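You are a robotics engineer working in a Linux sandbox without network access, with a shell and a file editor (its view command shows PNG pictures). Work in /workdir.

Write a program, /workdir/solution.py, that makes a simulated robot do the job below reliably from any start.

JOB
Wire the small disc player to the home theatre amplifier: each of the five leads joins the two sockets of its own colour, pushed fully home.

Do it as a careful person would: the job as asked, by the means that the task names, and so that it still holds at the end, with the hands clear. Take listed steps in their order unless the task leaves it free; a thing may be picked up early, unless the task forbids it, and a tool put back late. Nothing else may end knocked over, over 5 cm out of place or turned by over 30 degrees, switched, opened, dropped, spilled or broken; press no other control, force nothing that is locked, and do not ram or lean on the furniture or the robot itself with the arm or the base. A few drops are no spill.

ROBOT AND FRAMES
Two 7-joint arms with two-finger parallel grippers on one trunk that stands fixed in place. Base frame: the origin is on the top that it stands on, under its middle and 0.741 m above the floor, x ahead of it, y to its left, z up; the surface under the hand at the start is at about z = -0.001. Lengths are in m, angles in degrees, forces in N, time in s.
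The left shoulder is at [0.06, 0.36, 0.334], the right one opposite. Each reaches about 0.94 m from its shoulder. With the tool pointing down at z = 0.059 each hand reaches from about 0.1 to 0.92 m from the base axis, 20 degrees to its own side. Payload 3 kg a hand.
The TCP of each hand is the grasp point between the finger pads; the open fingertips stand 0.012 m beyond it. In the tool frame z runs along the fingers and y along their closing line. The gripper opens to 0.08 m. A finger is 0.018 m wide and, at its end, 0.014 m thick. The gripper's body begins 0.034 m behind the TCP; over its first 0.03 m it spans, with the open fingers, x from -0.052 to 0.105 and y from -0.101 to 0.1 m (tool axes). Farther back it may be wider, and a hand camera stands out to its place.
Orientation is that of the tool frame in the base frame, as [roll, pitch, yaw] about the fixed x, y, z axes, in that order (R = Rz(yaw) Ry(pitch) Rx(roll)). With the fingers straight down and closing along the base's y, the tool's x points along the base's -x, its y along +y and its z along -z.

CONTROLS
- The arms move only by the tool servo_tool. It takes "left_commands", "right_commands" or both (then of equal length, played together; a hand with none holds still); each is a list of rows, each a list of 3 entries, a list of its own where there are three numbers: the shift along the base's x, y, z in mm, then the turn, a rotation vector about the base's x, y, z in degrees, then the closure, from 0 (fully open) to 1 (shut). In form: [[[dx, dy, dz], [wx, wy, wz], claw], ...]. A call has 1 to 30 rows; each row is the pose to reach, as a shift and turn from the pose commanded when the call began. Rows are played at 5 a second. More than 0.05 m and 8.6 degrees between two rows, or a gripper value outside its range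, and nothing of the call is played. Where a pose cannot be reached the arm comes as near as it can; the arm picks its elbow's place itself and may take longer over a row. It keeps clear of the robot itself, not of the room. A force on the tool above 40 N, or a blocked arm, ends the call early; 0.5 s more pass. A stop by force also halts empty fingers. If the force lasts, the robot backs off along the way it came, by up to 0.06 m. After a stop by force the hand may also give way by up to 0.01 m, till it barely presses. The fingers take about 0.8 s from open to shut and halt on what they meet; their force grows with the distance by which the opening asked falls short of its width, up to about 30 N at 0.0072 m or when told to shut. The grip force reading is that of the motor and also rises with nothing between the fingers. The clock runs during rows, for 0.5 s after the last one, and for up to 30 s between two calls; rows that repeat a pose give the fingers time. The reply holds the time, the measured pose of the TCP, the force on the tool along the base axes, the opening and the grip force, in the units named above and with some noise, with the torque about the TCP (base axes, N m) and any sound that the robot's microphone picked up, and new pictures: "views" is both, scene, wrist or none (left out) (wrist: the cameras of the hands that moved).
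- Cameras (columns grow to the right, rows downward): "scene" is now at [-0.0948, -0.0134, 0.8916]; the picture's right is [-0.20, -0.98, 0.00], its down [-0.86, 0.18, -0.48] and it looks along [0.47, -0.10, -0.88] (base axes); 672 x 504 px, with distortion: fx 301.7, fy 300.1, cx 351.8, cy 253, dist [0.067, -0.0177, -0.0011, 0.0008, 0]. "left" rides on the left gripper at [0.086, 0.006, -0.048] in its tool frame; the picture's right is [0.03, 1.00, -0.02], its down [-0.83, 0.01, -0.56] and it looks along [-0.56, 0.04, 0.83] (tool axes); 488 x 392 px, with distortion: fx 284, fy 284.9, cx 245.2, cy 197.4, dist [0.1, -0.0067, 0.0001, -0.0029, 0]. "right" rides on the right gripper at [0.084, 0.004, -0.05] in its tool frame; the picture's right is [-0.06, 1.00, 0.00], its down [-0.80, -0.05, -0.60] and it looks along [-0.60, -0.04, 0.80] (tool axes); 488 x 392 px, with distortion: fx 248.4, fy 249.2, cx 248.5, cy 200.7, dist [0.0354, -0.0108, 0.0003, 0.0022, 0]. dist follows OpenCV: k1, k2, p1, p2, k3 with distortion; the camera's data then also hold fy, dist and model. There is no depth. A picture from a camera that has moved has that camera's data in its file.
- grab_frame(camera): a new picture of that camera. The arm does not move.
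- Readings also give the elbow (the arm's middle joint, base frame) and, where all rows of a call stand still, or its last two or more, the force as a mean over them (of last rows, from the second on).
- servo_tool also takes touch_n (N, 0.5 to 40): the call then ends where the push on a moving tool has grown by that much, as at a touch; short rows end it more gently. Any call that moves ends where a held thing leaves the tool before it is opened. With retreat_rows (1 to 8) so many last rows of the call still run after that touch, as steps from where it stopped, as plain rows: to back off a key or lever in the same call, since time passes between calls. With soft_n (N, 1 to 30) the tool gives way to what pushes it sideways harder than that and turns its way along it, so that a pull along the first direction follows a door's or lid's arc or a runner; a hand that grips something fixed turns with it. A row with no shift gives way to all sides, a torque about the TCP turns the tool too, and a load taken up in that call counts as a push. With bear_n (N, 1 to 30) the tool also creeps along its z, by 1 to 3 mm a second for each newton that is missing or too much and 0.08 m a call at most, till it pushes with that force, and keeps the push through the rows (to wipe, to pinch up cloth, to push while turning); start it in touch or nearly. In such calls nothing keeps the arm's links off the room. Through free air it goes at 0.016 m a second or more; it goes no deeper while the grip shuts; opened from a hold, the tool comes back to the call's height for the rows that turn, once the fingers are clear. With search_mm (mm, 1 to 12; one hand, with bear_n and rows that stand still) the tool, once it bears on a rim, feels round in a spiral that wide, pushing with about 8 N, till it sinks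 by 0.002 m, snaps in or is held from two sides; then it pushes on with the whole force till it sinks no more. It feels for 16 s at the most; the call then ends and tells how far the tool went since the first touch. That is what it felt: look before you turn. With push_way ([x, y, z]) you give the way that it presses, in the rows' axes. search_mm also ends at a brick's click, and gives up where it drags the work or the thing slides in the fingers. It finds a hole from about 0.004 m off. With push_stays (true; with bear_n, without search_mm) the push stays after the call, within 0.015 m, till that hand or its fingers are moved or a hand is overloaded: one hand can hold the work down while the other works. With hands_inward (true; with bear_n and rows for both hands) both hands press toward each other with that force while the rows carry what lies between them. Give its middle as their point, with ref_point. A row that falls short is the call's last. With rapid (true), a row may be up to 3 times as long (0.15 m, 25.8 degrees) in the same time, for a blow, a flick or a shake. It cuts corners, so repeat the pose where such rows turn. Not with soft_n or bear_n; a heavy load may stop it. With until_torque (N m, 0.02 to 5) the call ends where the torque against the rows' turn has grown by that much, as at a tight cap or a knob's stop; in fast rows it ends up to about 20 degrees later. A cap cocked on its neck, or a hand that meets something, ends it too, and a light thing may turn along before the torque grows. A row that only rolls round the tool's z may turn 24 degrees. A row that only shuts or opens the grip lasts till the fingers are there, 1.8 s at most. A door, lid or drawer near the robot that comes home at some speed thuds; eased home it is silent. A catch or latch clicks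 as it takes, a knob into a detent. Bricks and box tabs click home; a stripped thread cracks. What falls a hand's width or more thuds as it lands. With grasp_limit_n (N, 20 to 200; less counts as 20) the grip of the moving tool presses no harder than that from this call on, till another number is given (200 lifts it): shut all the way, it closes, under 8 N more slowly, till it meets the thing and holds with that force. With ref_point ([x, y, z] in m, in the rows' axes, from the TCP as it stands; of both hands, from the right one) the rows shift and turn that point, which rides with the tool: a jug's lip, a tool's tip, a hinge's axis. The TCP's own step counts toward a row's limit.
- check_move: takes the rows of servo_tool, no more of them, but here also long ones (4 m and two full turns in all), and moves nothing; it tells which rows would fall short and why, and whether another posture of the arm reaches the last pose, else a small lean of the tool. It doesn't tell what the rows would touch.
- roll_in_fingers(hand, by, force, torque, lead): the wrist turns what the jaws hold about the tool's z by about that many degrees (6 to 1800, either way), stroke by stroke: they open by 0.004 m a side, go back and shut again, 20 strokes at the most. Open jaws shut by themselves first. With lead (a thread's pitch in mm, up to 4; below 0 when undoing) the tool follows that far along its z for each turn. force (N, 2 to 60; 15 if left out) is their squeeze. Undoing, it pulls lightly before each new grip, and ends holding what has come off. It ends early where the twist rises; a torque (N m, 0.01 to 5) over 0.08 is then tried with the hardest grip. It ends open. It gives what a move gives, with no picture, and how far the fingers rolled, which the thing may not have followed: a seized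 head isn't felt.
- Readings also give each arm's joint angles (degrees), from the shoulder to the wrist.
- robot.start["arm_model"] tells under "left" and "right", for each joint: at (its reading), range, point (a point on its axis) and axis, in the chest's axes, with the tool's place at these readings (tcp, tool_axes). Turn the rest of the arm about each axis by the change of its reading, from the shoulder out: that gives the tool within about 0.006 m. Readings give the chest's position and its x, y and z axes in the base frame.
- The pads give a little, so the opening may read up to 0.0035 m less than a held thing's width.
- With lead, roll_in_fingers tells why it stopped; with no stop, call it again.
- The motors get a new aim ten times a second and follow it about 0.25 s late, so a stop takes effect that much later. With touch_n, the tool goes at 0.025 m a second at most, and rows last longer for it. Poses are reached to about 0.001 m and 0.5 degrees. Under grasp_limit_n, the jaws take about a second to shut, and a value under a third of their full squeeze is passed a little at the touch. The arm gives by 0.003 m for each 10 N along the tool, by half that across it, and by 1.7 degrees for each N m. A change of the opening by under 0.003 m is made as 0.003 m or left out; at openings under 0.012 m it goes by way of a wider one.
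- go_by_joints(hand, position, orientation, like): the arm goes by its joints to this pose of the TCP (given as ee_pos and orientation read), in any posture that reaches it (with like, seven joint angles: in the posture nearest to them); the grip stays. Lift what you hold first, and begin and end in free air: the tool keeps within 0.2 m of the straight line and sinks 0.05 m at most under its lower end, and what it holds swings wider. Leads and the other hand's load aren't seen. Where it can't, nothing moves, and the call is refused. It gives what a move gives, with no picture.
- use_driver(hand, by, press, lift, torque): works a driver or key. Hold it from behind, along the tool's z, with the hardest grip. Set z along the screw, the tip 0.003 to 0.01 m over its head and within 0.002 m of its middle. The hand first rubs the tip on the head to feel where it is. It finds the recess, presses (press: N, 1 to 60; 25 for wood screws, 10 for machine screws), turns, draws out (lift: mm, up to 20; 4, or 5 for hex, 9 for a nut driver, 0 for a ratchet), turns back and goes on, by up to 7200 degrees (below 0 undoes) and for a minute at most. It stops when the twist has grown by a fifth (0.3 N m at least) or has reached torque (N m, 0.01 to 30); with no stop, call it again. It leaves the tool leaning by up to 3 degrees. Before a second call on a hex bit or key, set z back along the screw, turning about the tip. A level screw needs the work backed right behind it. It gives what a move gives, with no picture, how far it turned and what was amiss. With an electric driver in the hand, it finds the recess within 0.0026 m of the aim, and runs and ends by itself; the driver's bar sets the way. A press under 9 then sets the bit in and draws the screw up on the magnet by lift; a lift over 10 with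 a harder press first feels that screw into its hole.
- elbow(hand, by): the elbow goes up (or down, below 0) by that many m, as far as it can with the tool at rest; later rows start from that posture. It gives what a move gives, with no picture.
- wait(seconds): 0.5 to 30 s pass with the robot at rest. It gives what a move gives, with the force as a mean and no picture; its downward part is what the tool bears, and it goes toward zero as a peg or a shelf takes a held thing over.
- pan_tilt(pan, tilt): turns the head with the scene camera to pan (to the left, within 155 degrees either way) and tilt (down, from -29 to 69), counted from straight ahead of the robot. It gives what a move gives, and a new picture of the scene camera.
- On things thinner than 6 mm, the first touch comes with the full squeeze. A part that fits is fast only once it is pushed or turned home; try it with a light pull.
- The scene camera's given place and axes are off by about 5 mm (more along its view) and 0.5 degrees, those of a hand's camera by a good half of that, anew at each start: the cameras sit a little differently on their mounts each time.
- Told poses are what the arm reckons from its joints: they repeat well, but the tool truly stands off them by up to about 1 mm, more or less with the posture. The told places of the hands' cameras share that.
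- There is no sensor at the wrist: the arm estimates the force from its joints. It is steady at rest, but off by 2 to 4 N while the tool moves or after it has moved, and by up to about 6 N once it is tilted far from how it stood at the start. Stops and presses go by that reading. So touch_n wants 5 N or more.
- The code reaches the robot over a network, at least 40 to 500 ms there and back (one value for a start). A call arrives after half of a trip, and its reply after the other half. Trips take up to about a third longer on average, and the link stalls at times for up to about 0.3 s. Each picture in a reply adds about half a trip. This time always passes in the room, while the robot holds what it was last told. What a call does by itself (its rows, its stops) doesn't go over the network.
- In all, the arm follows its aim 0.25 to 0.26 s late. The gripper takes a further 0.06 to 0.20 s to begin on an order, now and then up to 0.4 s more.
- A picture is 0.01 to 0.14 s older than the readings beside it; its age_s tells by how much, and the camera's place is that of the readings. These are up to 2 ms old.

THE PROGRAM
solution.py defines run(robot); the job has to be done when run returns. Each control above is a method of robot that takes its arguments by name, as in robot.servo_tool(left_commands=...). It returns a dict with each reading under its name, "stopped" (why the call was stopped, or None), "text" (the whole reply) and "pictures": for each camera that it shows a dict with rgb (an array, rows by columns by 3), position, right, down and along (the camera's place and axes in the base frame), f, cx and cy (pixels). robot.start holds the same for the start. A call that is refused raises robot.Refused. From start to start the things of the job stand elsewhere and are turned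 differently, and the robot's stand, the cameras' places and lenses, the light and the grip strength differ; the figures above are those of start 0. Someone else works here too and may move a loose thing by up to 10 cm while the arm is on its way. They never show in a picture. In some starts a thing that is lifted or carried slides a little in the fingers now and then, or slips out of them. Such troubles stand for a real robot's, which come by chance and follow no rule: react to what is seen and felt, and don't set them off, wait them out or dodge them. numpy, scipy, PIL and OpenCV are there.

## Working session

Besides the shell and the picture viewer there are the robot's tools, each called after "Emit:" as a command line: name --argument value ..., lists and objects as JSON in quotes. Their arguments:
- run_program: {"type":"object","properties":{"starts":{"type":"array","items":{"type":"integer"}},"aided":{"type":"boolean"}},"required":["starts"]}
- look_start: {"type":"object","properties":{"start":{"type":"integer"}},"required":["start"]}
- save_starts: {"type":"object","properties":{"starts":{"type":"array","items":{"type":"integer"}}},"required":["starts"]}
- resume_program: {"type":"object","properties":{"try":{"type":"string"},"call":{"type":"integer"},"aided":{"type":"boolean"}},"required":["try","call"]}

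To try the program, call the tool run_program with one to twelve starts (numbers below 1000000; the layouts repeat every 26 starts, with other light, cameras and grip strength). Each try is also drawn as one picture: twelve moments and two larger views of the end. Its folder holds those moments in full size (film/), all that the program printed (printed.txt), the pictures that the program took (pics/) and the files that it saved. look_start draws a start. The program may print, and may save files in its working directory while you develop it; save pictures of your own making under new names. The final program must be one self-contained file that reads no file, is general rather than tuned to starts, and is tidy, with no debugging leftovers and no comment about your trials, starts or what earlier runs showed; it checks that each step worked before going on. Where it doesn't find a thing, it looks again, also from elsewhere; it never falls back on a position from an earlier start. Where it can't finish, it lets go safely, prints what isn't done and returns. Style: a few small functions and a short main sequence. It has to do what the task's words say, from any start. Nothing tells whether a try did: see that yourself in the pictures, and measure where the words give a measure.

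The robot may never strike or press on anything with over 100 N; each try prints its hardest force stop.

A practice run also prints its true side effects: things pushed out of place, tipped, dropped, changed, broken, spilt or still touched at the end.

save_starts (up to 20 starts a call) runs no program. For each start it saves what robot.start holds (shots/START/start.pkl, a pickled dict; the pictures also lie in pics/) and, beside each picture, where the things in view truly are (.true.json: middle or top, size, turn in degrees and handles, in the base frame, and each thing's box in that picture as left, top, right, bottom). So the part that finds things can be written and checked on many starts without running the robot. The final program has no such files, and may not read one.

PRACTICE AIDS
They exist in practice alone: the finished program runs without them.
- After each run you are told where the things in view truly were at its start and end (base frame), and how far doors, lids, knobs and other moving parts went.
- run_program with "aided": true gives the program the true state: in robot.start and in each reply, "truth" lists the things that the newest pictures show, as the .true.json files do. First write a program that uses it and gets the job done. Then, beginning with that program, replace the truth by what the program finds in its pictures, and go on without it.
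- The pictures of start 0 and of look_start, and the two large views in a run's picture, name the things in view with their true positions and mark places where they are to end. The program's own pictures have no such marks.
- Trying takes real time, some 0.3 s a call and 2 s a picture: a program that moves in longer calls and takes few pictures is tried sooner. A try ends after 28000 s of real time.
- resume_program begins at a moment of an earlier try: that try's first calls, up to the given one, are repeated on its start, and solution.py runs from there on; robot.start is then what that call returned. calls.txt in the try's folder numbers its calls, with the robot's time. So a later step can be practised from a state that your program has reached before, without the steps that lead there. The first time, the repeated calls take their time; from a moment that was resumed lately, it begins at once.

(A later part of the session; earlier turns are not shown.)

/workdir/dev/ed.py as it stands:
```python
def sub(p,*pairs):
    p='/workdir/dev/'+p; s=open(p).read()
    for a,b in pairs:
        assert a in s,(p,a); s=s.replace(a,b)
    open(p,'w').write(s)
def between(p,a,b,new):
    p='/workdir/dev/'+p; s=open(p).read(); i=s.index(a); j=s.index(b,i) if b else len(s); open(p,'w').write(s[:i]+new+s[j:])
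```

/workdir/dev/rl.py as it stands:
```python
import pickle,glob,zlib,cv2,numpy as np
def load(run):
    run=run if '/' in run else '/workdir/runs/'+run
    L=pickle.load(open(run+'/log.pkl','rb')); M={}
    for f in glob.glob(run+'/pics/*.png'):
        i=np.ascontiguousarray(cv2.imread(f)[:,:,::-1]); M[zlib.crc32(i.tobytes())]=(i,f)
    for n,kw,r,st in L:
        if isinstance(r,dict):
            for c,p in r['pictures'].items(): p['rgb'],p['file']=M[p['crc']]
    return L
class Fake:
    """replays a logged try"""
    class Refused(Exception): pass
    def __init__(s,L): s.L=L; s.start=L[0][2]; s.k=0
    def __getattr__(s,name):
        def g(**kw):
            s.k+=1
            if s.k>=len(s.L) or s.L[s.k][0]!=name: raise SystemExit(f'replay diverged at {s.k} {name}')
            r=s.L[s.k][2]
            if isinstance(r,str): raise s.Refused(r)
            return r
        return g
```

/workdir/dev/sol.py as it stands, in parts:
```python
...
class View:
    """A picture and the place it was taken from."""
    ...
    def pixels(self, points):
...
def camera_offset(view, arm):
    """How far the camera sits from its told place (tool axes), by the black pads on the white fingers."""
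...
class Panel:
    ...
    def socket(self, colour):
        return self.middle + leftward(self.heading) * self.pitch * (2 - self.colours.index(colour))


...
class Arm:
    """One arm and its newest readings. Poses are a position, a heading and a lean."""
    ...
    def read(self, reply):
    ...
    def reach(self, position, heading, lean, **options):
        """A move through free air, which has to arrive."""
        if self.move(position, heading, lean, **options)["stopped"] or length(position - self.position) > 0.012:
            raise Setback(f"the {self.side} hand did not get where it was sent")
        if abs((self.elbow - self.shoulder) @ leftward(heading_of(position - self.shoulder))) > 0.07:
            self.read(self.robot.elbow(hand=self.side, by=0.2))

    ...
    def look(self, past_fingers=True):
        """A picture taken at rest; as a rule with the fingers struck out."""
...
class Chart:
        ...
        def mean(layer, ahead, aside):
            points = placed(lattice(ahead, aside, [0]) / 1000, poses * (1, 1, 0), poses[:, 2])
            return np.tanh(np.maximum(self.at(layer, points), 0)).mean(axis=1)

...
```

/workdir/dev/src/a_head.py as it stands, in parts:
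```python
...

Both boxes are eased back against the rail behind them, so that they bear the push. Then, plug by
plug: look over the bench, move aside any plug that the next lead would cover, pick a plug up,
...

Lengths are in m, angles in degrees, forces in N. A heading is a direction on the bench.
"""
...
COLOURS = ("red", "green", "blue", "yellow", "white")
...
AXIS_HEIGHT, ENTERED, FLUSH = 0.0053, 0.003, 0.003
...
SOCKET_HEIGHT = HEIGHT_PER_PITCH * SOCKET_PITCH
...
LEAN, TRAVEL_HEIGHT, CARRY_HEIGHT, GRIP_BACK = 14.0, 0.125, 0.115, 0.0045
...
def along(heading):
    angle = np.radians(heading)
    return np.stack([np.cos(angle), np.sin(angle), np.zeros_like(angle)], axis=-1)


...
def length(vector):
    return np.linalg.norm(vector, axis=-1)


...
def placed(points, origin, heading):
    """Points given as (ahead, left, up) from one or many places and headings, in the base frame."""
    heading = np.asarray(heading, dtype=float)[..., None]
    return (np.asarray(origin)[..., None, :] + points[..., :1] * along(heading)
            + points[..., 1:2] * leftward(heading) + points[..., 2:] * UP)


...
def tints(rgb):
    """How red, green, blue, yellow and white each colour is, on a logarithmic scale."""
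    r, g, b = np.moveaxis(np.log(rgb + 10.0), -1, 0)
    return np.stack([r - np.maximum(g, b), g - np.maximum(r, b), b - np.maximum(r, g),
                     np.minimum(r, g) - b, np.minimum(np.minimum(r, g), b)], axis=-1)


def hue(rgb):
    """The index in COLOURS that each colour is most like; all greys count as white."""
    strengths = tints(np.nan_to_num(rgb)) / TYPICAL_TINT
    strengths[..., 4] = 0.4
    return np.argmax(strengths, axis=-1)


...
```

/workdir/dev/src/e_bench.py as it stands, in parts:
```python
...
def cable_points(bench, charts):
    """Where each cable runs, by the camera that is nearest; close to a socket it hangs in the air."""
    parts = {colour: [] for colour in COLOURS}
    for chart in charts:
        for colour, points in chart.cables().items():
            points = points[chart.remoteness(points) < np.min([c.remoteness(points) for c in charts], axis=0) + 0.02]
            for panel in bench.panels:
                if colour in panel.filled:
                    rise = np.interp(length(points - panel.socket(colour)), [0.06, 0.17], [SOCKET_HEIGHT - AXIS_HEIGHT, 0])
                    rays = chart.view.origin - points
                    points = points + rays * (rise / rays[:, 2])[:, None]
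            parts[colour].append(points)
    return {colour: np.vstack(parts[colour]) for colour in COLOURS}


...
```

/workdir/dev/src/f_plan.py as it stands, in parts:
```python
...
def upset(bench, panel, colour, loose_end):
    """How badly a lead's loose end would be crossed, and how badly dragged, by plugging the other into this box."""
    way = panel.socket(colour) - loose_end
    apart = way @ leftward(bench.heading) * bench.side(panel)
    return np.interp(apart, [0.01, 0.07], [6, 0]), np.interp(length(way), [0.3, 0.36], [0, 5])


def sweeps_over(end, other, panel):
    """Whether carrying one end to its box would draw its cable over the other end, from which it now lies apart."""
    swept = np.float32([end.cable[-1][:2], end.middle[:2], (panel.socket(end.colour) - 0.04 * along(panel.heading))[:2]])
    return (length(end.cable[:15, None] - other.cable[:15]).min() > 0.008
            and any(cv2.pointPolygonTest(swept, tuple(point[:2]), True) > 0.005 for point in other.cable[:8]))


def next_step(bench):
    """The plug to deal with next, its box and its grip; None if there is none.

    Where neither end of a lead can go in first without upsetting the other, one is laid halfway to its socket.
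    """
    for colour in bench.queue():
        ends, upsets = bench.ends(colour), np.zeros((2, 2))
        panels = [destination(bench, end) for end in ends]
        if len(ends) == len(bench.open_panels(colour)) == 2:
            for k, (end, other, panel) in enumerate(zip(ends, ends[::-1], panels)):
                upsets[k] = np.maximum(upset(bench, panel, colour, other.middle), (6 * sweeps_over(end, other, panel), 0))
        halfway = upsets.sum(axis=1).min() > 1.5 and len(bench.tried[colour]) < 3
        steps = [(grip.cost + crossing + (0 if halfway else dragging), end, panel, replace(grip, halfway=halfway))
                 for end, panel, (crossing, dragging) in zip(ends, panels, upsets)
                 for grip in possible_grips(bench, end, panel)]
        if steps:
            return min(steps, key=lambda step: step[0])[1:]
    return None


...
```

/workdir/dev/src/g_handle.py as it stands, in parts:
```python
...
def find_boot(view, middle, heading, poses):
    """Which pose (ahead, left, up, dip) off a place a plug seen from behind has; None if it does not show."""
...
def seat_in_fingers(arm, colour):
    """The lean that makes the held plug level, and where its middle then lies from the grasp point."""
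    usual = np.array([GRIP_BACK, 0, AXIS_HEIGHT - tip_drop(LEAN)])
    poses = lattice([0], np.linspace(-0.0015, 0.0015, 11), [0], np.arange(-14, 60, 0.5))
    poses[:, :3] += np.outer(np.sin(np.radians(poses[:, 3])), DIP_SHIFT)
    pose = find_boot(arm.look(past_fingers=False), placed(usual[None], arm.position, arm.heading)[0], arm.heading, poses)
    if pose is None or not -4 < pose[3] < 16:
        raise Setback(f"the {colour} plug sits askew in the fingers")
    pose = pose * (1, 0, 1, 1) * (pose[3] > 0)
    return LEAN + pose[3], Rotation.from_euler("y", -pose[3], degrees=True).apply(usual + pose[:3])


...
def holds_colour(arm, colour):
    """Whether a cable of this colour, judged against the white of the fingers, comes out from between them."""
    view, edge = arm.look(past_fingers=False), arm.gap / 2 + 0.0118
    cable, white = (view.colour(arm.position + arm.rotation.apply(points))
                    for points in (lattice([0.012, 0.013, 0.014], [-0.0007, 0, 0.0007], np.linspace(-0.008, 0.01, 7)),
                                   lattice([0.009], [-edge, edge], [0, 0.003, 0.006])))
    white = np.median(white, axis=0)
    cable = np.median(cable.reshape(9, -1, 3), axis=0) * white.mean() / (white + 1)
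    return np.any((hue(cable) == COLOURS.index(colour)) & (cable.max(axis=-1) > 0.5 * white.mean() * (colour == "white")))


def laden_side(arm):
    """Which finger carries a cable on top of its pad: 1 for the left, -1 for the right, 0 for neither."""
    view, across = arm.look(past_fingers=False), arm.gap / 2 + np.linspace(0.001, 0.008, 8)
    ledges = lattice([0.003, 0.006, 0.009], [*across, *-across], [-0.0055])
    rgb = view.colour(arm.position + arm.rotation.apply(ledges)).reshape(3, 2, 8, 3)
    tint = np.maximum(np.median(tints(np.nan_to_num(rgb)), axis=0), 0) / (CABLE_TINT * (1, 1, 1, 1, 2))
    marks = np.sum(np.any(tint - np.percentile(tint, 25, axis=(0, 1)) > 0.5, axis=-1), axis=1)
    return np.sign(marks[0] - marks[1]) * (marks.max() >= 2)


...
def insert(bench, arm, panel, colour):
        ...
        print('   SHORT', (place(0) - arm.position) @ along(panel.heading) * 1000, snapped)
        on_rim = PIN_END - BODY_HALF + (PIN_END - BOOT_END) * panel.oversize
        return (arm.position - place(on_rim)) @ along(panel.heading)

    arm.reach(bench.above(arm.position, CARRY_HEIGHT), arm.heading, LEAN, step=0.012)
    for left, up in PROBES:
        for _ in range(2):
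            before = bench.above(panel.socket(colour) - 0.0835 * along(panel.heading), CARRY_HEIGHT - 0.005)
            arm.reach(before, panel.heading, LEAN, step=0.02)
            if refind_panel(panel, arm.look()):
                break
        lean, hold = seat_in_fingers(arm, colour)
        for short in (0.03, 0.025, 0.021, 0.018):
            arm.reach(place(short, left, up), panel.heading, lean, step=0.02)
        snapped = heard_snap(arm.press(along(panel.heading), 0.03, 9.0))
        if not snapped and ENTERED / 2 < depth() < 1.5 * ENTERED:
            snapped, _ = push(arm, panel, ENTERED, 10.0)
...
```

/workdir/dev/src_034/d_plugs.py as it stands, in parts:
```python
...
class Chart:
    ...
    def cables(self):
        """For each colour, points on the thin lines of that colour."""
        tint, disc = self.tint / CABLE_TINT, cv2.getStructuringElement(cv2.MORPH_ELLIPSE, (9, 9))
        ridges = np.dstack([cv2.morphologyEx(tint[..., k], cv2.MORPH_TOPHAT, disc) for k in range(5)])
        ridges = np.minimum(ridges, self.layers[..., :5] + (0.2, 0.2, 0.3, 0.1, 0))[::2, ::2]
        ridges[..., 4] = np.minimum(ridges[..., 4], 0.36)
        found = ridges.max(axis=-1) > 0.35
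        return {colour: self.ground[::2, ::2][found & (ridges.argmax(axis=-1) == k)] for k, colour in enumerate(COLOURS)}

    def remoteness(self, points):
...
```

View /workdir/dev/m.png

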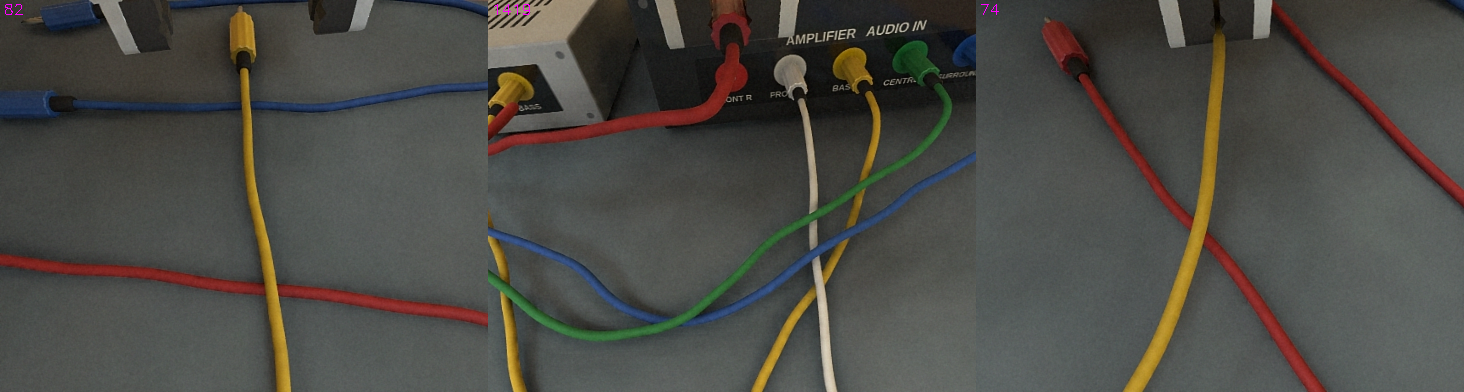

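```bash
cd /workdir/dev && cat > t31.py <<'E'
import rl,pickle,glob,numpy as np,os,cv2
from sol import *
np.set_printoptions(precision=1,suppress=True)
S=[(f,pickle.load(open(f,'rb'))) for f in sorted(glob.glob('../shots/*/start.pkl'))]+[('56',rl.load('034_start56')[0][2])]
class R: pass
A=[];B=[]
for f,s in S:
    for h in ('left','right'):
        r=R(); r.start=s; a=Arm(r,h); v=View(s['pictures'][h])
        row=int(v.pixels(a.position+a.rotation.apply([[0.006,0.01,-0.0055]]))[1][0])
        if row>378: print(f,h,row,a.camera_offset*1000)
        else:
            v.rgb[row-8:]=np.nan; A.append(a.camera_offset*1000); B.append(camera_offset(v,a)*1000)
A=np.array(A);B=np.array(B); print('offset',A.mean(0),A.std(0),abs(A).max(0),'cut: err',(B-A).mean(0),(B-A).std(0),abs(B-A).max(0)); 
if os.path.exists('A.npy'): print('change',abs(np.load('A.npy')-A).max(0))
else: np.save('A.npy',A)
E
python3 t31.py
```

```text
../shots/22/start.pkl left 398 [ 0.8  3.1 -2.3]
../shots/6/start.pkl right 381 [ 3.5  0.  -2.8]
56 left 400 [0.1 1.1 0.6]
offset [ 0.6  0.1 -1.1] [2.5 1.9 3.5] [9.2 4.8 9.1] cut: err [ 0.   0.  -0.7] [0.1 0.1 1. ] [0.2 0.2 4.9]
```

```bash
cd /workdir/dev && python3 - <<'E'
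import pickle,glob,numpy as np
for f in sorted(glob.glob('../runs/02[34]*/log.pkl')+glob.glob('../runs/03[124]*/log.pkl')):
    L=pickle.load(open(f,'rb')); c=-1; o={}
    for k,(n,kw,r,st) in enumerate(L):
        if n=='note': c+=1; continue
        if isinstance(r,dict) and 'insert' in st and 'reach' in st and n=='servo_tool':
            h='left' if 'left_commands' in kw else 'right'; F=np.hypot(*r[h+'_wrist_force'][:2])
            if F>6: o[c]=max(o.get(c,0),round(F))
    if o: print(f[8:-8],o)
E
```

```text
034_start39 {13: 14}
```

```bash
cd /workdir/dev && python3 - <<'E'
from ed import *
sub('src/g_handle.py',
("""    tint = np.maximum(np.median(tints(np.nan_to_num(rgb)), axis=0), 0)""","""    if np.isnan(rgb).any():
        return 0
    tint = np.maximum(np.median(tints(rgb), axis=0), 0)"""),
("arm.reach(before, panel.heading, LEAN, step=0.02)","arm.reach(before, panel.heading, LEAN, step=0.02, touch_n=15)"))
between('src/a_head.py','Both boxes are eased','Lengths are in m','''The head camera spots the two rows of sockets, and a hand's camera measures them. Then, step by step,
both hands look over the bench and one end of a lead is dealt with. A plug that lies free is picked up,
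guided into its socket, pushed till it snaps in and checked to sit flush. A plug that is hemmed in,
hidden or out of reach is first drawn to a free place by its cable. Last, all ten plugs are inspected.

''')
E
cat > build.sh <<'E'
#!/bin/bash
# build.sh [extra files appended for experiments]; without any: the final file
cd /workdir/dev; cat src/*.py > sol.py
if [ $# = 0 ]; then grep -vE "^ *(print\('   [A-Z]|find_boot\.score)" sol.py | python3 -c "
import sys,re; print(re.sub(r'\n{4,}','\n\n\n',sys.stdin.read()).rstrip())" > ../solution.py; else cat sol.py "$@" > ../solution.py; fi
python3 -m py_compile ../solution.py; rm -rf ../__pycache__
E
./build.sh; awk 'length>120{print FILENAME":"FNR": "length}' src/*.py; python3 -m pyflakes ../solution.py; grep -n print ../solution.py; wc ../solution.py
```

```text
src/d_plugs.py:75: 121
src/e_bench.py:122: 123
src/f_plan.py:116: 121
src/f_plan.py:131: 122
src/g_handle.py:22: 121
src/g_handle.py:59: 122
734:    footprint = lattice(np.linspace(-0.008, 0.009, 7), np.linspace(-1, 1, 15) * (opening / 2 + 0.012), [0])
735:    return clutter.query(placed(footprint, spots, headings)[..., :2], distance_upper_bound=0.04)[0].min(axis=-1)
1176:            print(f"Looking again: {setback}.")
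1188:        print(f"Stopping: {setback}.")
1190:    print(f"Leads that are not done: {', '.join(undone)}." if undone else "All ten plugs are home.")
 1190  7144 61058 ../solution.py
python3.13: No module named pyflakes
```

```bash
cd /workdir/dev && python3 - <<'E'
from ed import *
sub('src/d_plugs.py',
("""        found = ridges.max(axis=-1) > 0.35
        return {colour: self.ground[::2, ::2][found & (ridges.argmax(axis=-1) == k)] for k, colour in enumerate(COLOURS)}
""","""        strongest = np.where(ridges.max(axis=-1) > 0.35, ridges.argmax(axis=-1), -1)
        return {colour: self.ground[::2, ::2][strongest == k] for k, colour in enumerate(COLOURS)}
"""))
sub('src/e_bench.py',
("""                    rise = np.interp(length(points - panel.socket(colour)), [0.06, 0.17], [SOCKET_HEIGHT - AXIS_HEIGHT, 0])
                    rays = chart.view.origin - points
""","""                    away, rays = length(points - panel.socket(colour)), chart.view.origin - points
                    rise = np.interp(away, [0.06, 0.17], [SOCKET_HEIGHT - AXIS_HEIGHT, 0])
"""))
sub('src/f_plan.py',
("""    swept = np.float32([end.cable[-1][:2], end.middle[:2], (panel.socket(end.colour) - 0.04 * along(panel.heading))[:2]])
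""","""    goal = panel.socket(end.colour) - 0.04 * along(panel.heading)
    swept = np.float32([end.cable[-1][:2], end.middle[:2], goal[:2]])
"""),
("""                upsets[k] = np.maximum(upset(bench, panel, colour, other.middle), (6 * sweeps_over(end, other, panel), 0))
""","""                crossing, dragging = upset(bench, panel, colour, other.middle)
                upsets[k] = max(crossing, 6 * sweeps_over(end, other, panel)), dragging
"""))
sub('src/g_handle.py',
("""    pose = find_boot(arm.look(past_fingers=False), placed(usual[None], arm.position, arm.heading)[0], arm.heading, poses)
""","""    view = arm.look(past_fingers=False)
    pose = find_boot(view, placed(usual[None], arm.position, arm.heading)[0], arm.heading, poses)
"""),
("""    return np.any((hue(cable) == COLOURS.index(colour)) & (cable.max(axis=-1) > 0.5 * white.mean() * (colour == "white")))
""","""    bright_enough = cable.max(axis=-1) > (0.5 * white.mean() if colour == "white" else 0)
    return np.any(bright_enough & (hue(cable) == COLOURS.index(colour)))
"""))
E
./build.sh dbg2.py dbg.py
```

```text
(no output)
```

Emit:
run_program --starts '[105,106,107,108,109,110,111,113,114,115,116,117]'

```text
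start 105: the program ran to its end; ended at 1040 s after 633 calls; force stops 0; side effects: none; picture: runs/035_start105/film.png
truly, at the start (base frame, m): green signal lead middle [0.333, 0.255, -0.006]; green signal plug middle [0.47, 0.243, -0.003], turned 83.0 degrees; green signal plug middle [0.447, 0.217, -0.003], turned 82.0 degrees; white signal lead middle [0.245, 0.099, -0.005]; white signal plug middle [0.4, 0.136, -0.003], turned 86.0 degrees; white signal plug middle [0.336, 0.016, -0.003], turned 87.0 degrees; yellow signal lead middle [0.309, 0.03, -0.006]; yellow signal plug middle [0.441, 0.026, -0.003], turned 76.0 degrees; yellow signal plug middle [0.427, -0.03, -0.003], turned 76.0 degrees; red signal lead middle [0.242, -0.131, -0.006]; red signal plug middle [0.319, -0.033, -0.003], turned 110.0 degrees; red signal plug middle [0.386, -0.116, -0.003], turned 98.0 degrees; blue signal lead middle [0.266, -0.315, -0.006]; blue signal plug middle [0.342, -0.245, -0.003], turned 107.0 degrees; blue signal plug middle [0.394, -0.245, -0.003], turned 143.0 degrees; home theatre amplifier middle [0.549, -0.161, 0.04], turned -102.0 degrees
truly, at the end (base frame, m): green signal lead middle [0.373, -0.006, 0.012]; green signal plug middle [0.498, 0.128, 0.032], turned 82.0 degrees; green signal plug middle [0.442, -0.178, 0.032], turned 78.0 degrees; white signal lead middle [0.387, 0.067, 0.008]; white signal plug middle [0.509, 0.203, 0.032], turned 82.0 degrees; white signal plug middle [0.458, -0.103, 0.032], turned 77.0 degrees; yellow signal lead middle [0.415, -0.043, 0.019]; yellow signal plug middle [0.486, 0.052, 0.032], turned 82.0 degrees; yellow signal plug middle [0.45, -0.141, 0.032], turned 78.0 degrees; red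 signal lead middle [0.373, 0.068, 0.008]; red signal plug middle [0.503, 0.166, 0.032], turned 82.0 degrees; red signal plug middle [0.463, -0.065, 0.033], turned 80.0 degrees; blue signal lead middle [0.365, -0.043, 0.011]; blue signal plug middle [0.492, 0.09, 0.032], turned 82.0 degrees; blue signal plug middle [0.434, -0.216, 0.032], turned 78.0 degrees; home theatre amplifier middle [0.55, -0.162, 0.04], turned -102.0 degrees
All ten plugs are home.

start 106: the program ran to its end; ended at 1120 s after 611 calls; force stops 1, the hardest at 40 N; side effects: none; picture: runs/035_start106/film.png
truly, at the start (base frame, m): green signal lead middle [0.125, -0.047, -0.001]; green signal plug middle [0.158, 0.114, 0.002], turned 147.0 degrees; green signal plug middle [0.242, -0.028, 0.002], turned 178.0 degrees; white signal lead middle [0.233, -0.229, -0.001]; white signal plug middle [0.272, -0.102, 0.002], turned 153.0 degrees; white signal plug middle [0.317, -0.13, 0.003], turned 149.0 degrees; yellow signal lead middle [0.268, -0.165, -0.001]; yellow signal plug middle [0.381, -0.098, 0.002], turned 107.0 degrees; yellow signal plug middle [0.4, -0.153, 0.002], turned 109.0 degrees; red signal lead middle [0.363, -0.353, -0.001]; red signal plug middle [0.394, -0.236, 0.002], turned 163.0 degrees; red signal plug middle [0.425, -0.231, 0.002], turned 161.0 degrees; blue signal lead middle [0.402, -0.427, -0.001]; blue signal plug middle [0.474, -0.324, 0.002], turned 127.0 degrees; blue signal plug middle [0.499, -0.337, 0.002], turned 145.0 degrees; home theatre amplifier middle [0.611, -0.167, 0.044], turned -59.0 degrees
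truly, at the end (base frame, m): green signal lead middle [0.384, -0.139, 0.02]; green signal plug middle [0.371, 0.052, 0.036], turned 120.0 degrees; green signal plug middle [0.544, -0.252, 0.036], turned 121.0 degrees; white signal lead middle [0.347, -0.071, 0.013]; white signal plug middle [0.334, 0.117, 0.036], turned 120.0 degrees; white signal plug middle [0.505, -0.187, 0.036], turned 120.0 degrees; yellow signal lead middle [0.368, -0.138, 0.014]; yellow signal plug middle [0.409, -0.014, 0.036], turned 120.0 degrees; yellow signal plug middle [0.525, -0.219, 0.036], turned 120.0 degrees; red signal lead middle [0.327, -0.088, 0.013]; red signal plug middle [0.352, 0.085, 0.036], turned 120.0 degrees; red signal plug middle [0.486, -0.154, 0.036], turned 121.0 degrees; blue signal lead middle [0.402, -0.176, 0.021]; blue signal plug middle [0.39, 0.019, 0.036], turned 119.0 degrees; blue signal plug middle [0.564, -0.284, 0.036], turned 120.0 degrees; home theatre amplifier middle [0.611, -0.167, 0.044], turned -59.0 degrees
All ten plugs are home.

start 107: the program ran to its end; ended at 2620 s after 1505 calls; force stops 2, the hardest at 182 N; side effects: none; picture: runs/035_start107/film.png
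truly, at the start (base frame, m): green signal lead middle [0.204, -0.106, -0.003]; green signal plug middle [0.209, 0.017, -0.002], turned 177.0 degrees; green signal plug middle [0.255, 0.016, -0.002], turned 149.0 degrees; white signal lead middle [0.231, -0.128, -0.003]; white signal plug middle [0.321, -0.026, -0.002], turned 124.0 degrees; white signal plug middle [0.35, -0.076, -0.002], turned 121.0 degrees; yellow signal lead middle [0.319, -0.268, -0.004]; yellow signal plug middle [0.364, -0.143, -0.002], turned 148.0 degrees; yellow signal plug middle [0.414, -0.174, -0.002], turned 148.0 degrees; red signal lead middle [0.347, -0.286, 0.0]; red signal plug middle [0.487, -0.208, -0.002], turned 105.0 degrees; red signal plug middle [0.454, -0.332, -0.002], turned 104.0 degrees; blue signal lead middle [0.425, -0.396, -0.005]; blue signal plug middle [0.555, -0.36, -0.002], turned 108.0 degrees; blue signal plug middle [0.549, -0.394, -0.002], turned 99.0 degrees; home theatre amplifier middle [0.612, -0.167, 0.041], turned -54.0 degrees
truly, at the end (base frame, m): green signal lead middle [0.331, -0.164, 0.016]; green signal plug middle [0.357, 0.022, 0.033], turned 128.0 degrees; green signal plug middle [0.465, -0.257, 0.033], turned 116.0 degrees; white signal lead middle [0.282, -0.096, 0.01]; white signal plug middle [0.311, 0.086, 0.033], turned 126.0 degrees; white signal plug middle [0.432, -0.186, 0.033], turned 116.0 degrees; yellow signal lead middle [0.314, -0.164, 0.009]; yellow signal plug middle [0.404, -0.041, 0.033], turned 126.0 degrees; yellow signal plug middle [0.449, -0.221, 0.033], turned 116.0 degrees; red signal lead middle [0.238, -0.001, 0.01]; red signal plug middle [0.334, 0.054, 0.033], turned 126.0 degrees; red signal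 plug middle [0.206, 0.12, -0.002], turned -106.0 degrees; blue signal lead middle [0.335, -0.368, 0.009]; blue signal plug middle [0.483, -0.292, 0.033], turned -64.0 degrees; blue signal plug middle [0.282, -0.328, -0.002], turned 51.0 degrees; home theatre amplifier middle [0.543, -0.176, 0.041], turned -64.0 degrees

start 108: the program ran to its end; ended at 1281 s after 802 calls; force stops 0; side effects: none; picture: runs/035_start108/film.png
truly, at the start (base frame, m): green signal lead middle [0.152, -0.04, 0.0]; green signal plug middle [0.185, 0.088, 0.003], turned 153.0 degrees; green signal plug middle [0.237, 0.062, 0.003], turned 153.0 degrees; white signal lead middle [0.196, -0.06, 0.002]; white signal plug middle [0.316, -0.015, 0.003], turned 75.0 degrees; white signal plug middle [0.329, -0.082, 0.003], turned 104.0 degrees; yellow signal lead middle [0.321, -0.282, 0.001]; yellow signal plug middle [0.347, -0.165, 0.003], turned 139.0 degrees; yellow signal plug middle [0.449, -0.2, 0.003], turned 123.0 degrees; red signal lead middle [0.354, -0.25, 0.0]; red signal plug middle [0.428, -0.133, 0.003], turned 130.0 degrees; red signal plug middle [0.482, -0.207, 0.003], turned 125.0 degrees; blue signal lead middle [0.43, -0.382, 0.0]; blue signal plug middle [0.507, -0.271, 0.003], turned 129.0 degrees; blue signal plug middle [0.544, -0.322, 0.003], turned 142.0 degrees; home theatre amplifier middle [0.627, -0.149, 0.045], turned -55.0 degrees
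truly, at the end (base frame, m): green signal lead middle [0.401, -0.139, 0.023]; green signal plug middle [0.39, 0.053, 0.038], turned 123.0 degrees; green signal plug middle [0.566, -0.235, 0.038], turned 123.0 degrees; white signal lead middle [0.36, -0.072, 0.021]; white signal plug middle [0.349, 0.117, 0.038], turned 122.0 degrees; white signal plug middle [0.524, -0.172, 0.038], turned 123.0 degrees; yellow signal lead middle [0.382, -0.142, 0.016]; yellow signal plug middle [0.429, -0.012, 0.038], turned 122.0 degrees; yellow signal plug middle [0.545, -0.203, 0.038], turned 123.0 degrees; red signal lead middle [0.357, -0.09, 0.02]; red signal plug middle [0.37, 0.085, 0.038], turned -64.0 degrees; red signal plug middle [0.503, -0.14, 0.038], turned -56.0 degrees; blue signal lead middle [0.422, -0.171, 0.022]; blue signal plug middle [0.41, 0.021, 0.038], turned 122.0 degrees; blue signal plug middle [0.587, -0.266, 0.038], turned 123.0 degrees; home theatre amplifier middle [0.63, -0.147, 0.045], turned -56.0 degrees
All ten plugs are home.

start 109: the program ran to its end; ended at 1233 s after 675 calls; force stops 0; side effects: none; picture: runs/035_start109/film.png
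truly, at the start (base frame, m): green signal lead middle [0.281, 0.223, -0.005]; green signal plug middle [0.412, 0.181, -0.002], turned 69.0 degrees; green signal plug middle [0.349, 0.109, -0.002], turned 36.0 degrees; white signal lead middle [0.152, 0.0, -0.003]; white signal plug middle [0.275, 0.074, -0.002], turned 116.0 degrees; white signal plug middle [0.261, 0.031, -0.002], turned 124.0 degrees; yellow signal lead middle [0.228, -0.052, -0.004]; yellow signal plug middle [0.375, -0.035, -0.002], turned 59.0 degrees; yellow signal plug middle [0.313, -0.163, -0.002], turned 65.0 degrees; red signal lead middle [0.293, -0.173, -0.004]; red signal plug middle [0.436, -0.171, -0.002], turned 67.0 degrees; red signal plug middle [0.392, -0.202, -0.002], turned 101.0 degrees; blue signal lead middle [0.269, -0.284, -0.004]; blue signal plug middle [0.412, -0.292, -0.002], turned 117.0 degrees; blue signal plug middle [0.364, -0.301, -0.002], turned 91.0 degrees; small disc player middle [0.572, 0.136, 0.026], turned -91.0 degrees
truly, at the end (base frame, m): green signal lead middle [0.399, -0.044, 0.019]; green signal plug middle [0.483, 0.14, 0.033], turned 88.0 degrees; green signal plug middle [0.461, -0.233, 0.033], turned 91.0 degrees; white signal lead middle [0.409, 0.027, 0.016]; white signal plug middle [0.485, 0.217, 0.033], turned 89.0 degrees; white signal plug middle [0.459, -0.157, 0.033], turned 91.0 degrees; yellow signal lead middle [0.362, -0.063, 0.007]; yellow signal plug middle [0.48, 0.064, 0.033], turned 88.0 degrees; yellow signal plug middle [0.46, -0.195, 0.033], turned 91.0 degrees; red signal lead middle [0.374, 0.024, 0.019]; red signal plug middle [0.484, 0.179, 0.033], turned -92.0 degrees; red signal plug middle [0.458, -0.118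, 0.033], turned 91.0 degrees; blue signal lead middle [0.398, -0.082, 0.02]; blue signal plug middle [0.481, 0.102, 0.033], turned 88.0 degrees; blue signal plug middle [0.463, -0.271, 0.033], turned 91.0 degrees; home theatre amplifier middle [0.562, -0.192, 0.04], turned -88.0 degrees
All ten plugs are home.

start 110: the program ran to its end; ended at 1119 s after 691 calls; force stops 0; side effects: none; picture: runs/035_start110/film.png
truly, at the start (base frame, m): green signal lead middle [0.24, 0.237, 0.003]; green signal plug middle [0.351, 0.31, 0.006], turned 111.0 degrees; green signal plug middle [0.372, 0.256, 0.006], turned 111.0 degrees; white signal lead middle [0.182, 0.144, 0.004]; white signal plug middle [0.288, 0.155, 0.006], turned 49.0 degrees; white signal plug middle [0.318, 0.083, 0.006], turned 73.0 degrees; yellow signal lead middle [0.276, 0.007, 0.002]; yellow signal plug middle [0.426, 0.044, 0.006], turned 70.0 degrees; yellow signal plug middle [0.372, -0.044, 0.006], turned 103.0 degrees; red signal lead middle [0.278, -0.128, 0.002]; red signal plug middle [0.412, -0.103, 0.006], turned 119.0 degrees; red signal plug middle [0.398, -0.14, 0.006], turned 96.0 degrees; blue signal lead middle [0.243, -0.191, 0.004]; blue signal plug middle [0.4, -0.184, 0.006], turned 60.0 degrees; blue signal plug middle [0.317, -0.277, 0.006], turned 104.0 degrees; home theatre amplifier middle [0.562, -0.123, 0.05], turned -88.0 degrees
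truly, at the end (base frame, m): green signal lead middle [0.359, -0.001, 0.025]; green signal plug middle [0.448, 0.168, 0.042], turned 92.0 degrees; green signal plug middle [0.458, -0.165, 0.042], turned 92.0 degrees; white signal lead middle [0.364, 0.077, 0.019]; white signal plug middle [0.444, 0.247, 0.042], turned 92.0 degrees; white signal plug middle [0.455, -0.086, 0.042], turned 91.0 degrees; yellow signal lead middle [0.339, -0.019, 0.015]; yellow signal plug middle [0.45, 0.088, 0.042], turned -89.0 degrees; yellow signal plug middle [0.456, -0.125, 0.042], turned 91.0 degrees; red signal lead middle [0.338, 0.077, 0.021]; red signal plug middle [0.446, 0.207, 0.042], turned 92.0 degrees; red signal plug middle [0.454, -0.046, 0.042], turned 91.0 degrees; blue signal lead middle [0.361, -0.042, 0.024]; blue signal plug middle [0.449, 0.128, 0.042], turned 92.0 degrees; blue signal plug middle [0.459, -0.205, 0.042], turned 91.0 degrees; home theatre amplifier middle [0.562, -0.122, 0.05], turned -88.0 degrees
All ten plugs are home.

start 111: the program ran to its end; ended at 2049 s after 1122 calls; force stops 0; side effects: none; picture: runs/035_start111/film.png
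truly, at the start (base frame, m): green signal lead middle [0.229, 0.121, -0.005]; green signal plug middle [0.334, 0.179, -0.003], turned 85.0 degrees; green signal plug middle [0.363, 0.145, -0.003], turned 128.0 degrees; white signal lead middle [0.276, 0.069, -0.006]; white signal plug middle [0.407, 0.093, -0.003], turned 88.0 degrees; white signal plug middle [0.405, 0.035, -0.003], turned 88.0 degrees; yellow signal lead middle [0.26, -0.105, -0.005]; yellow signal plug middle [0.365, -0.024, -0.003], turned 114.0 degrees; yellow signal plug middle [0.389, -0.076, -0.003], turned 115.0 degrees; red signal lead middle [0.285, -0.189, -0.003]; red signal plug middle [0.38, -0.177, -0.003], turned 68.0 degrees; red signal plug middle [0.434, -0.19, -0.003], turned 116.0 degrees; blue signal lead middle [0.289, -0.252, -0.004]; blue signal plug middle [0.41, -0.251, -0.003], turned 92.0 degrees; blue signal plug middle [0.421, -0.297, -0.003], turned 75.0 degrees; home theatre amplifier middle [0.583, -0.184, 0.04], turned -91.0 degrees
truly, at the end (base frame, m): green signal lead middle [0.436, -0.049, 0.021]; green signal plug middle [0.487, 0.092, 0.032], turned 89.0 degrees; green signal plug middle [0.479, -0.22, 0.033], turned 88.0 degrees; white signal lead middle [0.462, -0.012, 0.033]; white signal plug middle [0.489, 0.17, 0.033], turned 90.0 degrees; white signal plug middle [0.482, -0.141, 0.032], turned 88.0 degrees; yellow signal lead middle [0.386, -0.087, 0.01]; yellow signal plug middle [0.486, 0.014, 0.033], turned 89.0 degrees; yellow signal plug middle [0.48, -0.18, 0.033], turned 88.0 degrees; red signal lead middle [0.428, -0.026, 0.025]; red signal plug middle [0.488, 0.131, 0.033], turned 90.0 degrees; red signal plug middle [0.481,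 -0.102, 0.032], turned -93.0 degrees; blue signal lead middle [0.412, -0.112, 0.024]; blue signal plug middle [0.478, -0.259, 0.033], turned -92.0 degrees; blue signal plug middle [0.486, 0.053, 0.032], turned -91.0 degrees; home theatre amplifier middle [0.585, -0.184, 0.04], turned -92.0 degrees
All ten plugs are home.

start 113: the program ran to its end; ended at 1735 s after 919 calls; force stops 1, the hardest at 40 N; side effects: none; picture: runs/035_start113/film.png
truly, at the start (base frame, m): green signal lead middle [0.328, 0.275, 0.001]; green signal plug middle [0.459, 0.258, 0.004], turned 70.0 degrees; green signal plug middle [0.439, 0.204, 0.004], turned 70.0 degrees; white signal lead middle [0.307, 0.09, 0.001]; white signal plug middle [0.423, 0.11, 0.004], turned 86.0 degrees; white signal plug middle [0.442, 0.094, 0.004], turned 113.0 degrees; yellow signal lead middle [0.28, -0.05, 0.002]; yellow signal plug middle [0.389, 0.025, 0.004], turned 112.0 degrees; yellow signal plug middle [0.409, -0.029, 0.004], turned 114.0 degrees; red signal lead middle [0.235, -0.125, 0.003]; red signal plug middle [0.362, -0.146, 0.004], turned 70.0 degrees; red signal plug middle [0.354, -0.182, 0.004], turned 71.0 degrees; blue signal lead middle [0.214, -0.161, 0.002]; blue signal plug middle [0.325, -0.239, 0.004], turned 48.0 degrees; blue signal plug middle [0.287, -0.261, 0.004], turned 55.0 degrees; home theatre amplifier middle [0.521, -0.208, 0.046], turned -102.0 degrees
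truly, at the end (base frame, m): green signal lead middle [0.386, -0.03, 0.03]; green signal plug middle [0.51, 0.131, 0.038], turned 80.0 degrees; green signal plug middle [0.418, -0.225, 0.038], turned 78.0 degrees; white signal lead middle [0.411, 0.035, 0.022]; white signal plug middle [0.524, 0.205, 0.038], turned 79.0 degrees; white signal plug middle [0.433, -0.151, 0.038], turned 78.0 degrees; yellow signal lead middle [0.373, -0.056, 0.019]; yellow signal plug middle [0.496, 0.058, 0.038], turned 79.0 degrees; yellow signal plug middle [0.426, -0.188, 0.038], turned 79.0 degrees; red signal lead middle [0.382, 0.055, 0.019]; red signal plug middle [0.441, -0.115, 0.038], turned -102.0 degrees; red signal plug middle [0.517, 0.168, 0.038], turned -100.0 degrees; blue signal lead middle [0.386, -0.064, 0.031]; blue signal plug middle [0.503, 0.094, 0.038], turned 80.0 degrees; blue signal plug middle [0.41, -0.261, 0.038], turned 77.0 degrees; home theatre amplifier middle [0.523, -0.209, 0.046], turned -102.0 degrees
All ten plugs are home.

start 114: the program ran to its end; ended at 1225 s after 705 calls; force stops 0; side effects: none; picture: runs/035_start114/film.png
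truly, at the start (base frame, m): green signal lead middle [0.235, 0.15, -0.008]; green signal plug middle [0.326, 0.28, -0.004], turned 147.0 degrees; green signal plug middle [0.348, 0.15, -0.004], turned 147.0 degrees; white signal lead middle [0.231, 0.046, -0.008]; white signal plug middle [0.358, 0.084, -0.004], turned 94.0 degrees; white signal plug middle [0.362, 0.026, -0.004], turned 94.0 degrees; yellow signal lead middle [0.299, -0.001, -0.006]; yellow signal plug middle [0.425, 0.027, -0.004], turned 114.0 degrees; yellow signal plug middle [0.428, -0.006, -0.004], turned 92.0 degrees; red signal lead middle [0.3, -0.151, -0.005]; red signal plug middle [0.392, -0.077, -0.004], turned 131.0 degrees; red signal plug middle [0.44, -0.122, -0.004], turned 111.0 degrees; blue signal lead middle [0.289, -0.196, -0.008]; blue signal plug middle [0.407, -0.239, -0.004], turned 67.0 degrees; blue signal plug middle [0.406, -0.254, -0.004], turned 71.0 degrees; home theatre amplifier middle [0.581, -0.13, 0.038], turned -89.0 degrees
truly, at the end (base frame, m): green signal lead middle [0.386, 0.003, 0.014]; green signal plug middle [0.487, 0.157, 0.03], turned 91.0 degrees; green signal plug middle [0.477, -0.164, 0.03], turned 89.0 degrees; white signal lead middle [0.388, 0.074, 0.009]; white signal plug middle [0.487, 0.233, 0.03], turned 90.0 degrees; white signal plug middle [0.477, -0.088, 0.03], turned 89.0 degrees; yellow signal lead middle [0.376, 0.0, 0.01]; yellow signal plug middle [0.487, 0.081, 0.03], turned 90.0 degrees; yellow signal plug middle [0.477, -0.126, 0.03], turned 89.0 degrees; red signal lead middle [0.387, 0.07, 0.009]; red signal plug middle [0.487, 0.195, 0.03], turned 91.0 degrees; red signal plug middle [0.478, -0.05, 0.03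], turned -89.0 degrees; blue signal lead middle [0.385, -0.038, 0.016]; blue signal plug middle [0.487, 0.119, 0.03], turned 89.0 degrees; blue signal plug middle [0.476, -0.202, 0.03], turned 89.0 degrees; home theatre amplifier middle [0.578, -0.127, 0.038], turned -91.0 degrees
All ten plugs are home.

start 115: the program ran to its end; ended at 1292 s after 680 calls; force stops 0; side effects: none; picture: runs/035_start115/film.png
truly, at the start (base frame, m): green signal lead middle [0.313, 0.317, -0.005]; green signal plug middle [0.424, 0.353, -0.002], turned 75.0 degrees; green signal plug middle [0.451, 0.3, -0.002], turned 74.0 degrees; white signal lead middle [0.24, 0.173, -0.005]; white signal plug middle [0.368, 0.138, -0.002], turned 45.0 degrees; white signal plug middle [0.315, 0.053, -0.002], turned 55.0 degrees; yellow signal lead middle [0.322, -0.024, -0.005]; yellow signal plug middle [0.387, 0.086, -0.002], turned 165.0 degrees; yellow signal plug middle [0.464, -0.006, -0.002], turned 120.0 degrees; red signal lead middle [0.252, -0.1, -0.005]; red signal plug middle [0.379, -0.089, -0.002], turned 83.0 degrees; red signal plug middle [0.374, -0.15, -0.002], turned 62.0 degrees; blue signal lead middle [0.336, -0.254, -0.005]; blue signal plug middle [0.414, -0.176, -0.002], turned 99.0 degrees; blue signal plug middle [0.475, -0.21, -0.002], turned 124.0 degrees; small disc player middle [0.552, 0.186, 0.026], turned -108.0 degrees
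truly, at the end (base frame, m): green signal lead middle [0.406, 0.007, 0.017]; green signal plug middle [0.491, 0.183, 0.032], turned 92.0 degrees; green signal plug middle [0.491, -0.164, 0.032], turned 95.0 degrees; white signal lead middle [0.402, 0.082, 0.013]; white signal plug middle [0.489, 0.258, 0.032], turned 92.0 degrees; white signal plug middle [0.484, -0.089, 0.032], turned 95.0 degrees; yellow signal lead middle [0.378, -0.003, 0.007]; yellow signal plug middle [0.491, 0.108, 0.032], turned 92.0 degrees; yellow signal plug middle [0.487, -0.127, 0.032], turned 95.0 degrees; red signal lead middle [0.379, 0.083, 0.01]; red signal plug middle [0.49, 0.221, 0.032], turned 92.0 degrees; red signal plug middle [0.48, -0.052, 0.032], turned 95.0 degrees; blue signal lead middle [0.407, -0.03, 0.016]; blue signal plug middle [0.491, 0.146, 0.032], turned 92.0 degrees; blue signal plug middle [0.495, -0.201, 0.032], turned 95.0 degrees; home theatre amplifier middle [0.587, -0.117, 0.04], turned -85.0 degrees
All ten plugs are home.

start 116: the program ran to its end; ended at 1152 s after 748 calls; force stops 0; side effects: none; picture: runs/035_start116/film.png
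truly, at the start (base frame, m): green signal lead middle [0.282, 0.238, 0.002]; green signal plug middle [0.424, 0.186, 0.005], turned 65.0 degrees; green signal plug middle [0.361, 0.18, 0.005], turned 88.0 degrees; white signal lead middle [0.232, 0.148, 0.002]; white signal plug middle [0.376, 0.139, 0.005], turned 81.0 degrees; white signal plug middle [0.326, 0.063, 0.005], turned 63.0 degrees; yellow signal lead middle [0.269, -0.026, 0.002]; yellow signal plug middle [0.387, -0.027, 0.005], turned 94.0 degrees; yellow signal plug middle [0.4, -0.07, 0.005], turned 74.0 degrees; red signal lead middle [0.239, -0.142, 0.003]; red signal plug middle [0.354, -0.089, 0.005], turned 119.0 degrees; red signal plug middle [0.375, -0.148, 0.005], turned 93.0 degrees; blue signal lead middle [0.298, -0.209, 0.002]; blue signal plug middle [0.422, -0.248, 0.005], turned 76.0 degrees; blue signal plug middle [0.392, -0.303, 0.005], turned 47.0 degrees; small disc player middle [0.559, 0.096, 0.033], turned -89.0 degrees
truly, at the end (base frame, m): green signal lead middle [0.372, -0.045, 0.025]; green signal plug middle [0.483, 0.107, 0.039], turned 84.0 degrees; green signal plug middle [0.445, -0.222, 0.039], turned 82.0 degrees; white signal lead middle [0.38, 0.03, 0.024]; white signal plug middle [0.491, 0.182, 0.039], turned 84.0 degrees; white signal plug middle [0.454, -0.147, 0.04], turned 83.0 degrees; yellow signal lead middle [0.349, -0.056, 0.014]; yellow signal plug middle [0.475, 0.032, 0.039], turned 84.0 degrees; yellow signal plug middle [0.45, -0.185, 0.039], turned 83.0 degrees; red signal lead middle [0.363, 0.03, 0.018]; red signal plug middle [0.487, 0.144, 0.039], turned 84.0 degrees; red signal plug middle [0.459, -0.11, 0.039], turned 84.0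 degrees; blue signal lead middle [0.368, -0.085, 0.024]; blue signal plug middle [0.479, 0.069, 0.039], turned 84.0 degrees; blue signal plug middle [0.441, -0.259, 0.039], turned 83.0 degrees; home theatre amplifier middle [0.549, -0.197, 0.047], turned -97.0 degrees
All ten plugs are home.

start 117: the program ran to its end; ended at 2022 s after 1282 calls; force stops 1, the hardest at 40 N; side effects: set player was pushed out of place; picture: runs/035_start117/film.png
truly, at the start (base frame, m): green signal lead middle [0.214, 0.159, -0.004]; green signal plug middle [0.302, 0.26, -0.001], turned 139.0 degrees; green signal plug middle [0.333, 0.191, -0.001], turned 154.0 degrees; white signal lead middle [0.266, 0.097, -0.004]; white signal plug middle [0.374, 0.158, -0.001], turned 106.0 degrees; white signal plug middle [0.409, 0.084, -0.001], turned 85.0 degrees; yellow signal lead middle [0.3, -0.046, -0.004]; yellow signal plug middle [0.384, 0.001, 0.0], turned 83.0 degrees; yellow signal plug middle [0.425, 0.025, -0.001], turned 140.0 degrees; red signal lead middle [0.337, -0.146, -0.003]; red signal plug middle [0.461, -0.066, -0.001], turned 114.0 degrees; red signal plug middle [0.458, -0.152, -0.001], turned 113.0 degrees; blue signal lead middle [0.322, -0.229, -0.003]; blue signal plug middle [0.456, -0.216, -0.001], turned 133.0 degrees; blue signal plug middle [0.418, -0.223, 0.0], turned 119.0 degrees; small disc player middle [0.535, 0.174, 0.028], turned -78.0 degrees
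truly, at the end (base frame, m): green signal lead middle [0.345, -0.132, 0.058]; green signal plug middle [0.275, 0.062, 0.014], turned -147.0 degrees; green signal plug middle [0.498, -0.256, 0.034], turned 117.0 degrees; white signal lead middle [0.305, -0.262, 0.019]; white signal plug middle [0.213, -0.164, 0.034], turned 170.0 degrees; white signal plug middle [0.463, -0.188, 0.034], turned 117.0 degrees; yellow signal lead middle [0.404, -0.317, 0.018]; yellow signal plug middle [0.366, -0.192, 0.034], turned -10.0 degrees; yellow signal plug middle [0.478, -0.223, 0.034], turned -63.0 degrees; red signal lead middle [0.361, -0.257, 0.029]; red signal plug middle [0.252, -0.171, 0.034], turned 169.0 degrees; red signal plug middle [0.446, -0.154, 0.034], turned 118.0 degrees; blue signal lead middle [0.406, -0.267, 0.025]; blue signal plug middle [0.507, -0.276, 0.006], turned 58.0 degrees; blue signal plug middle [0.516, -0.291, 0.034], turned 117.0 degrees; home theatre amplifier middle [0.573, -0.175, 0.042], turned -63.0 degrees
```

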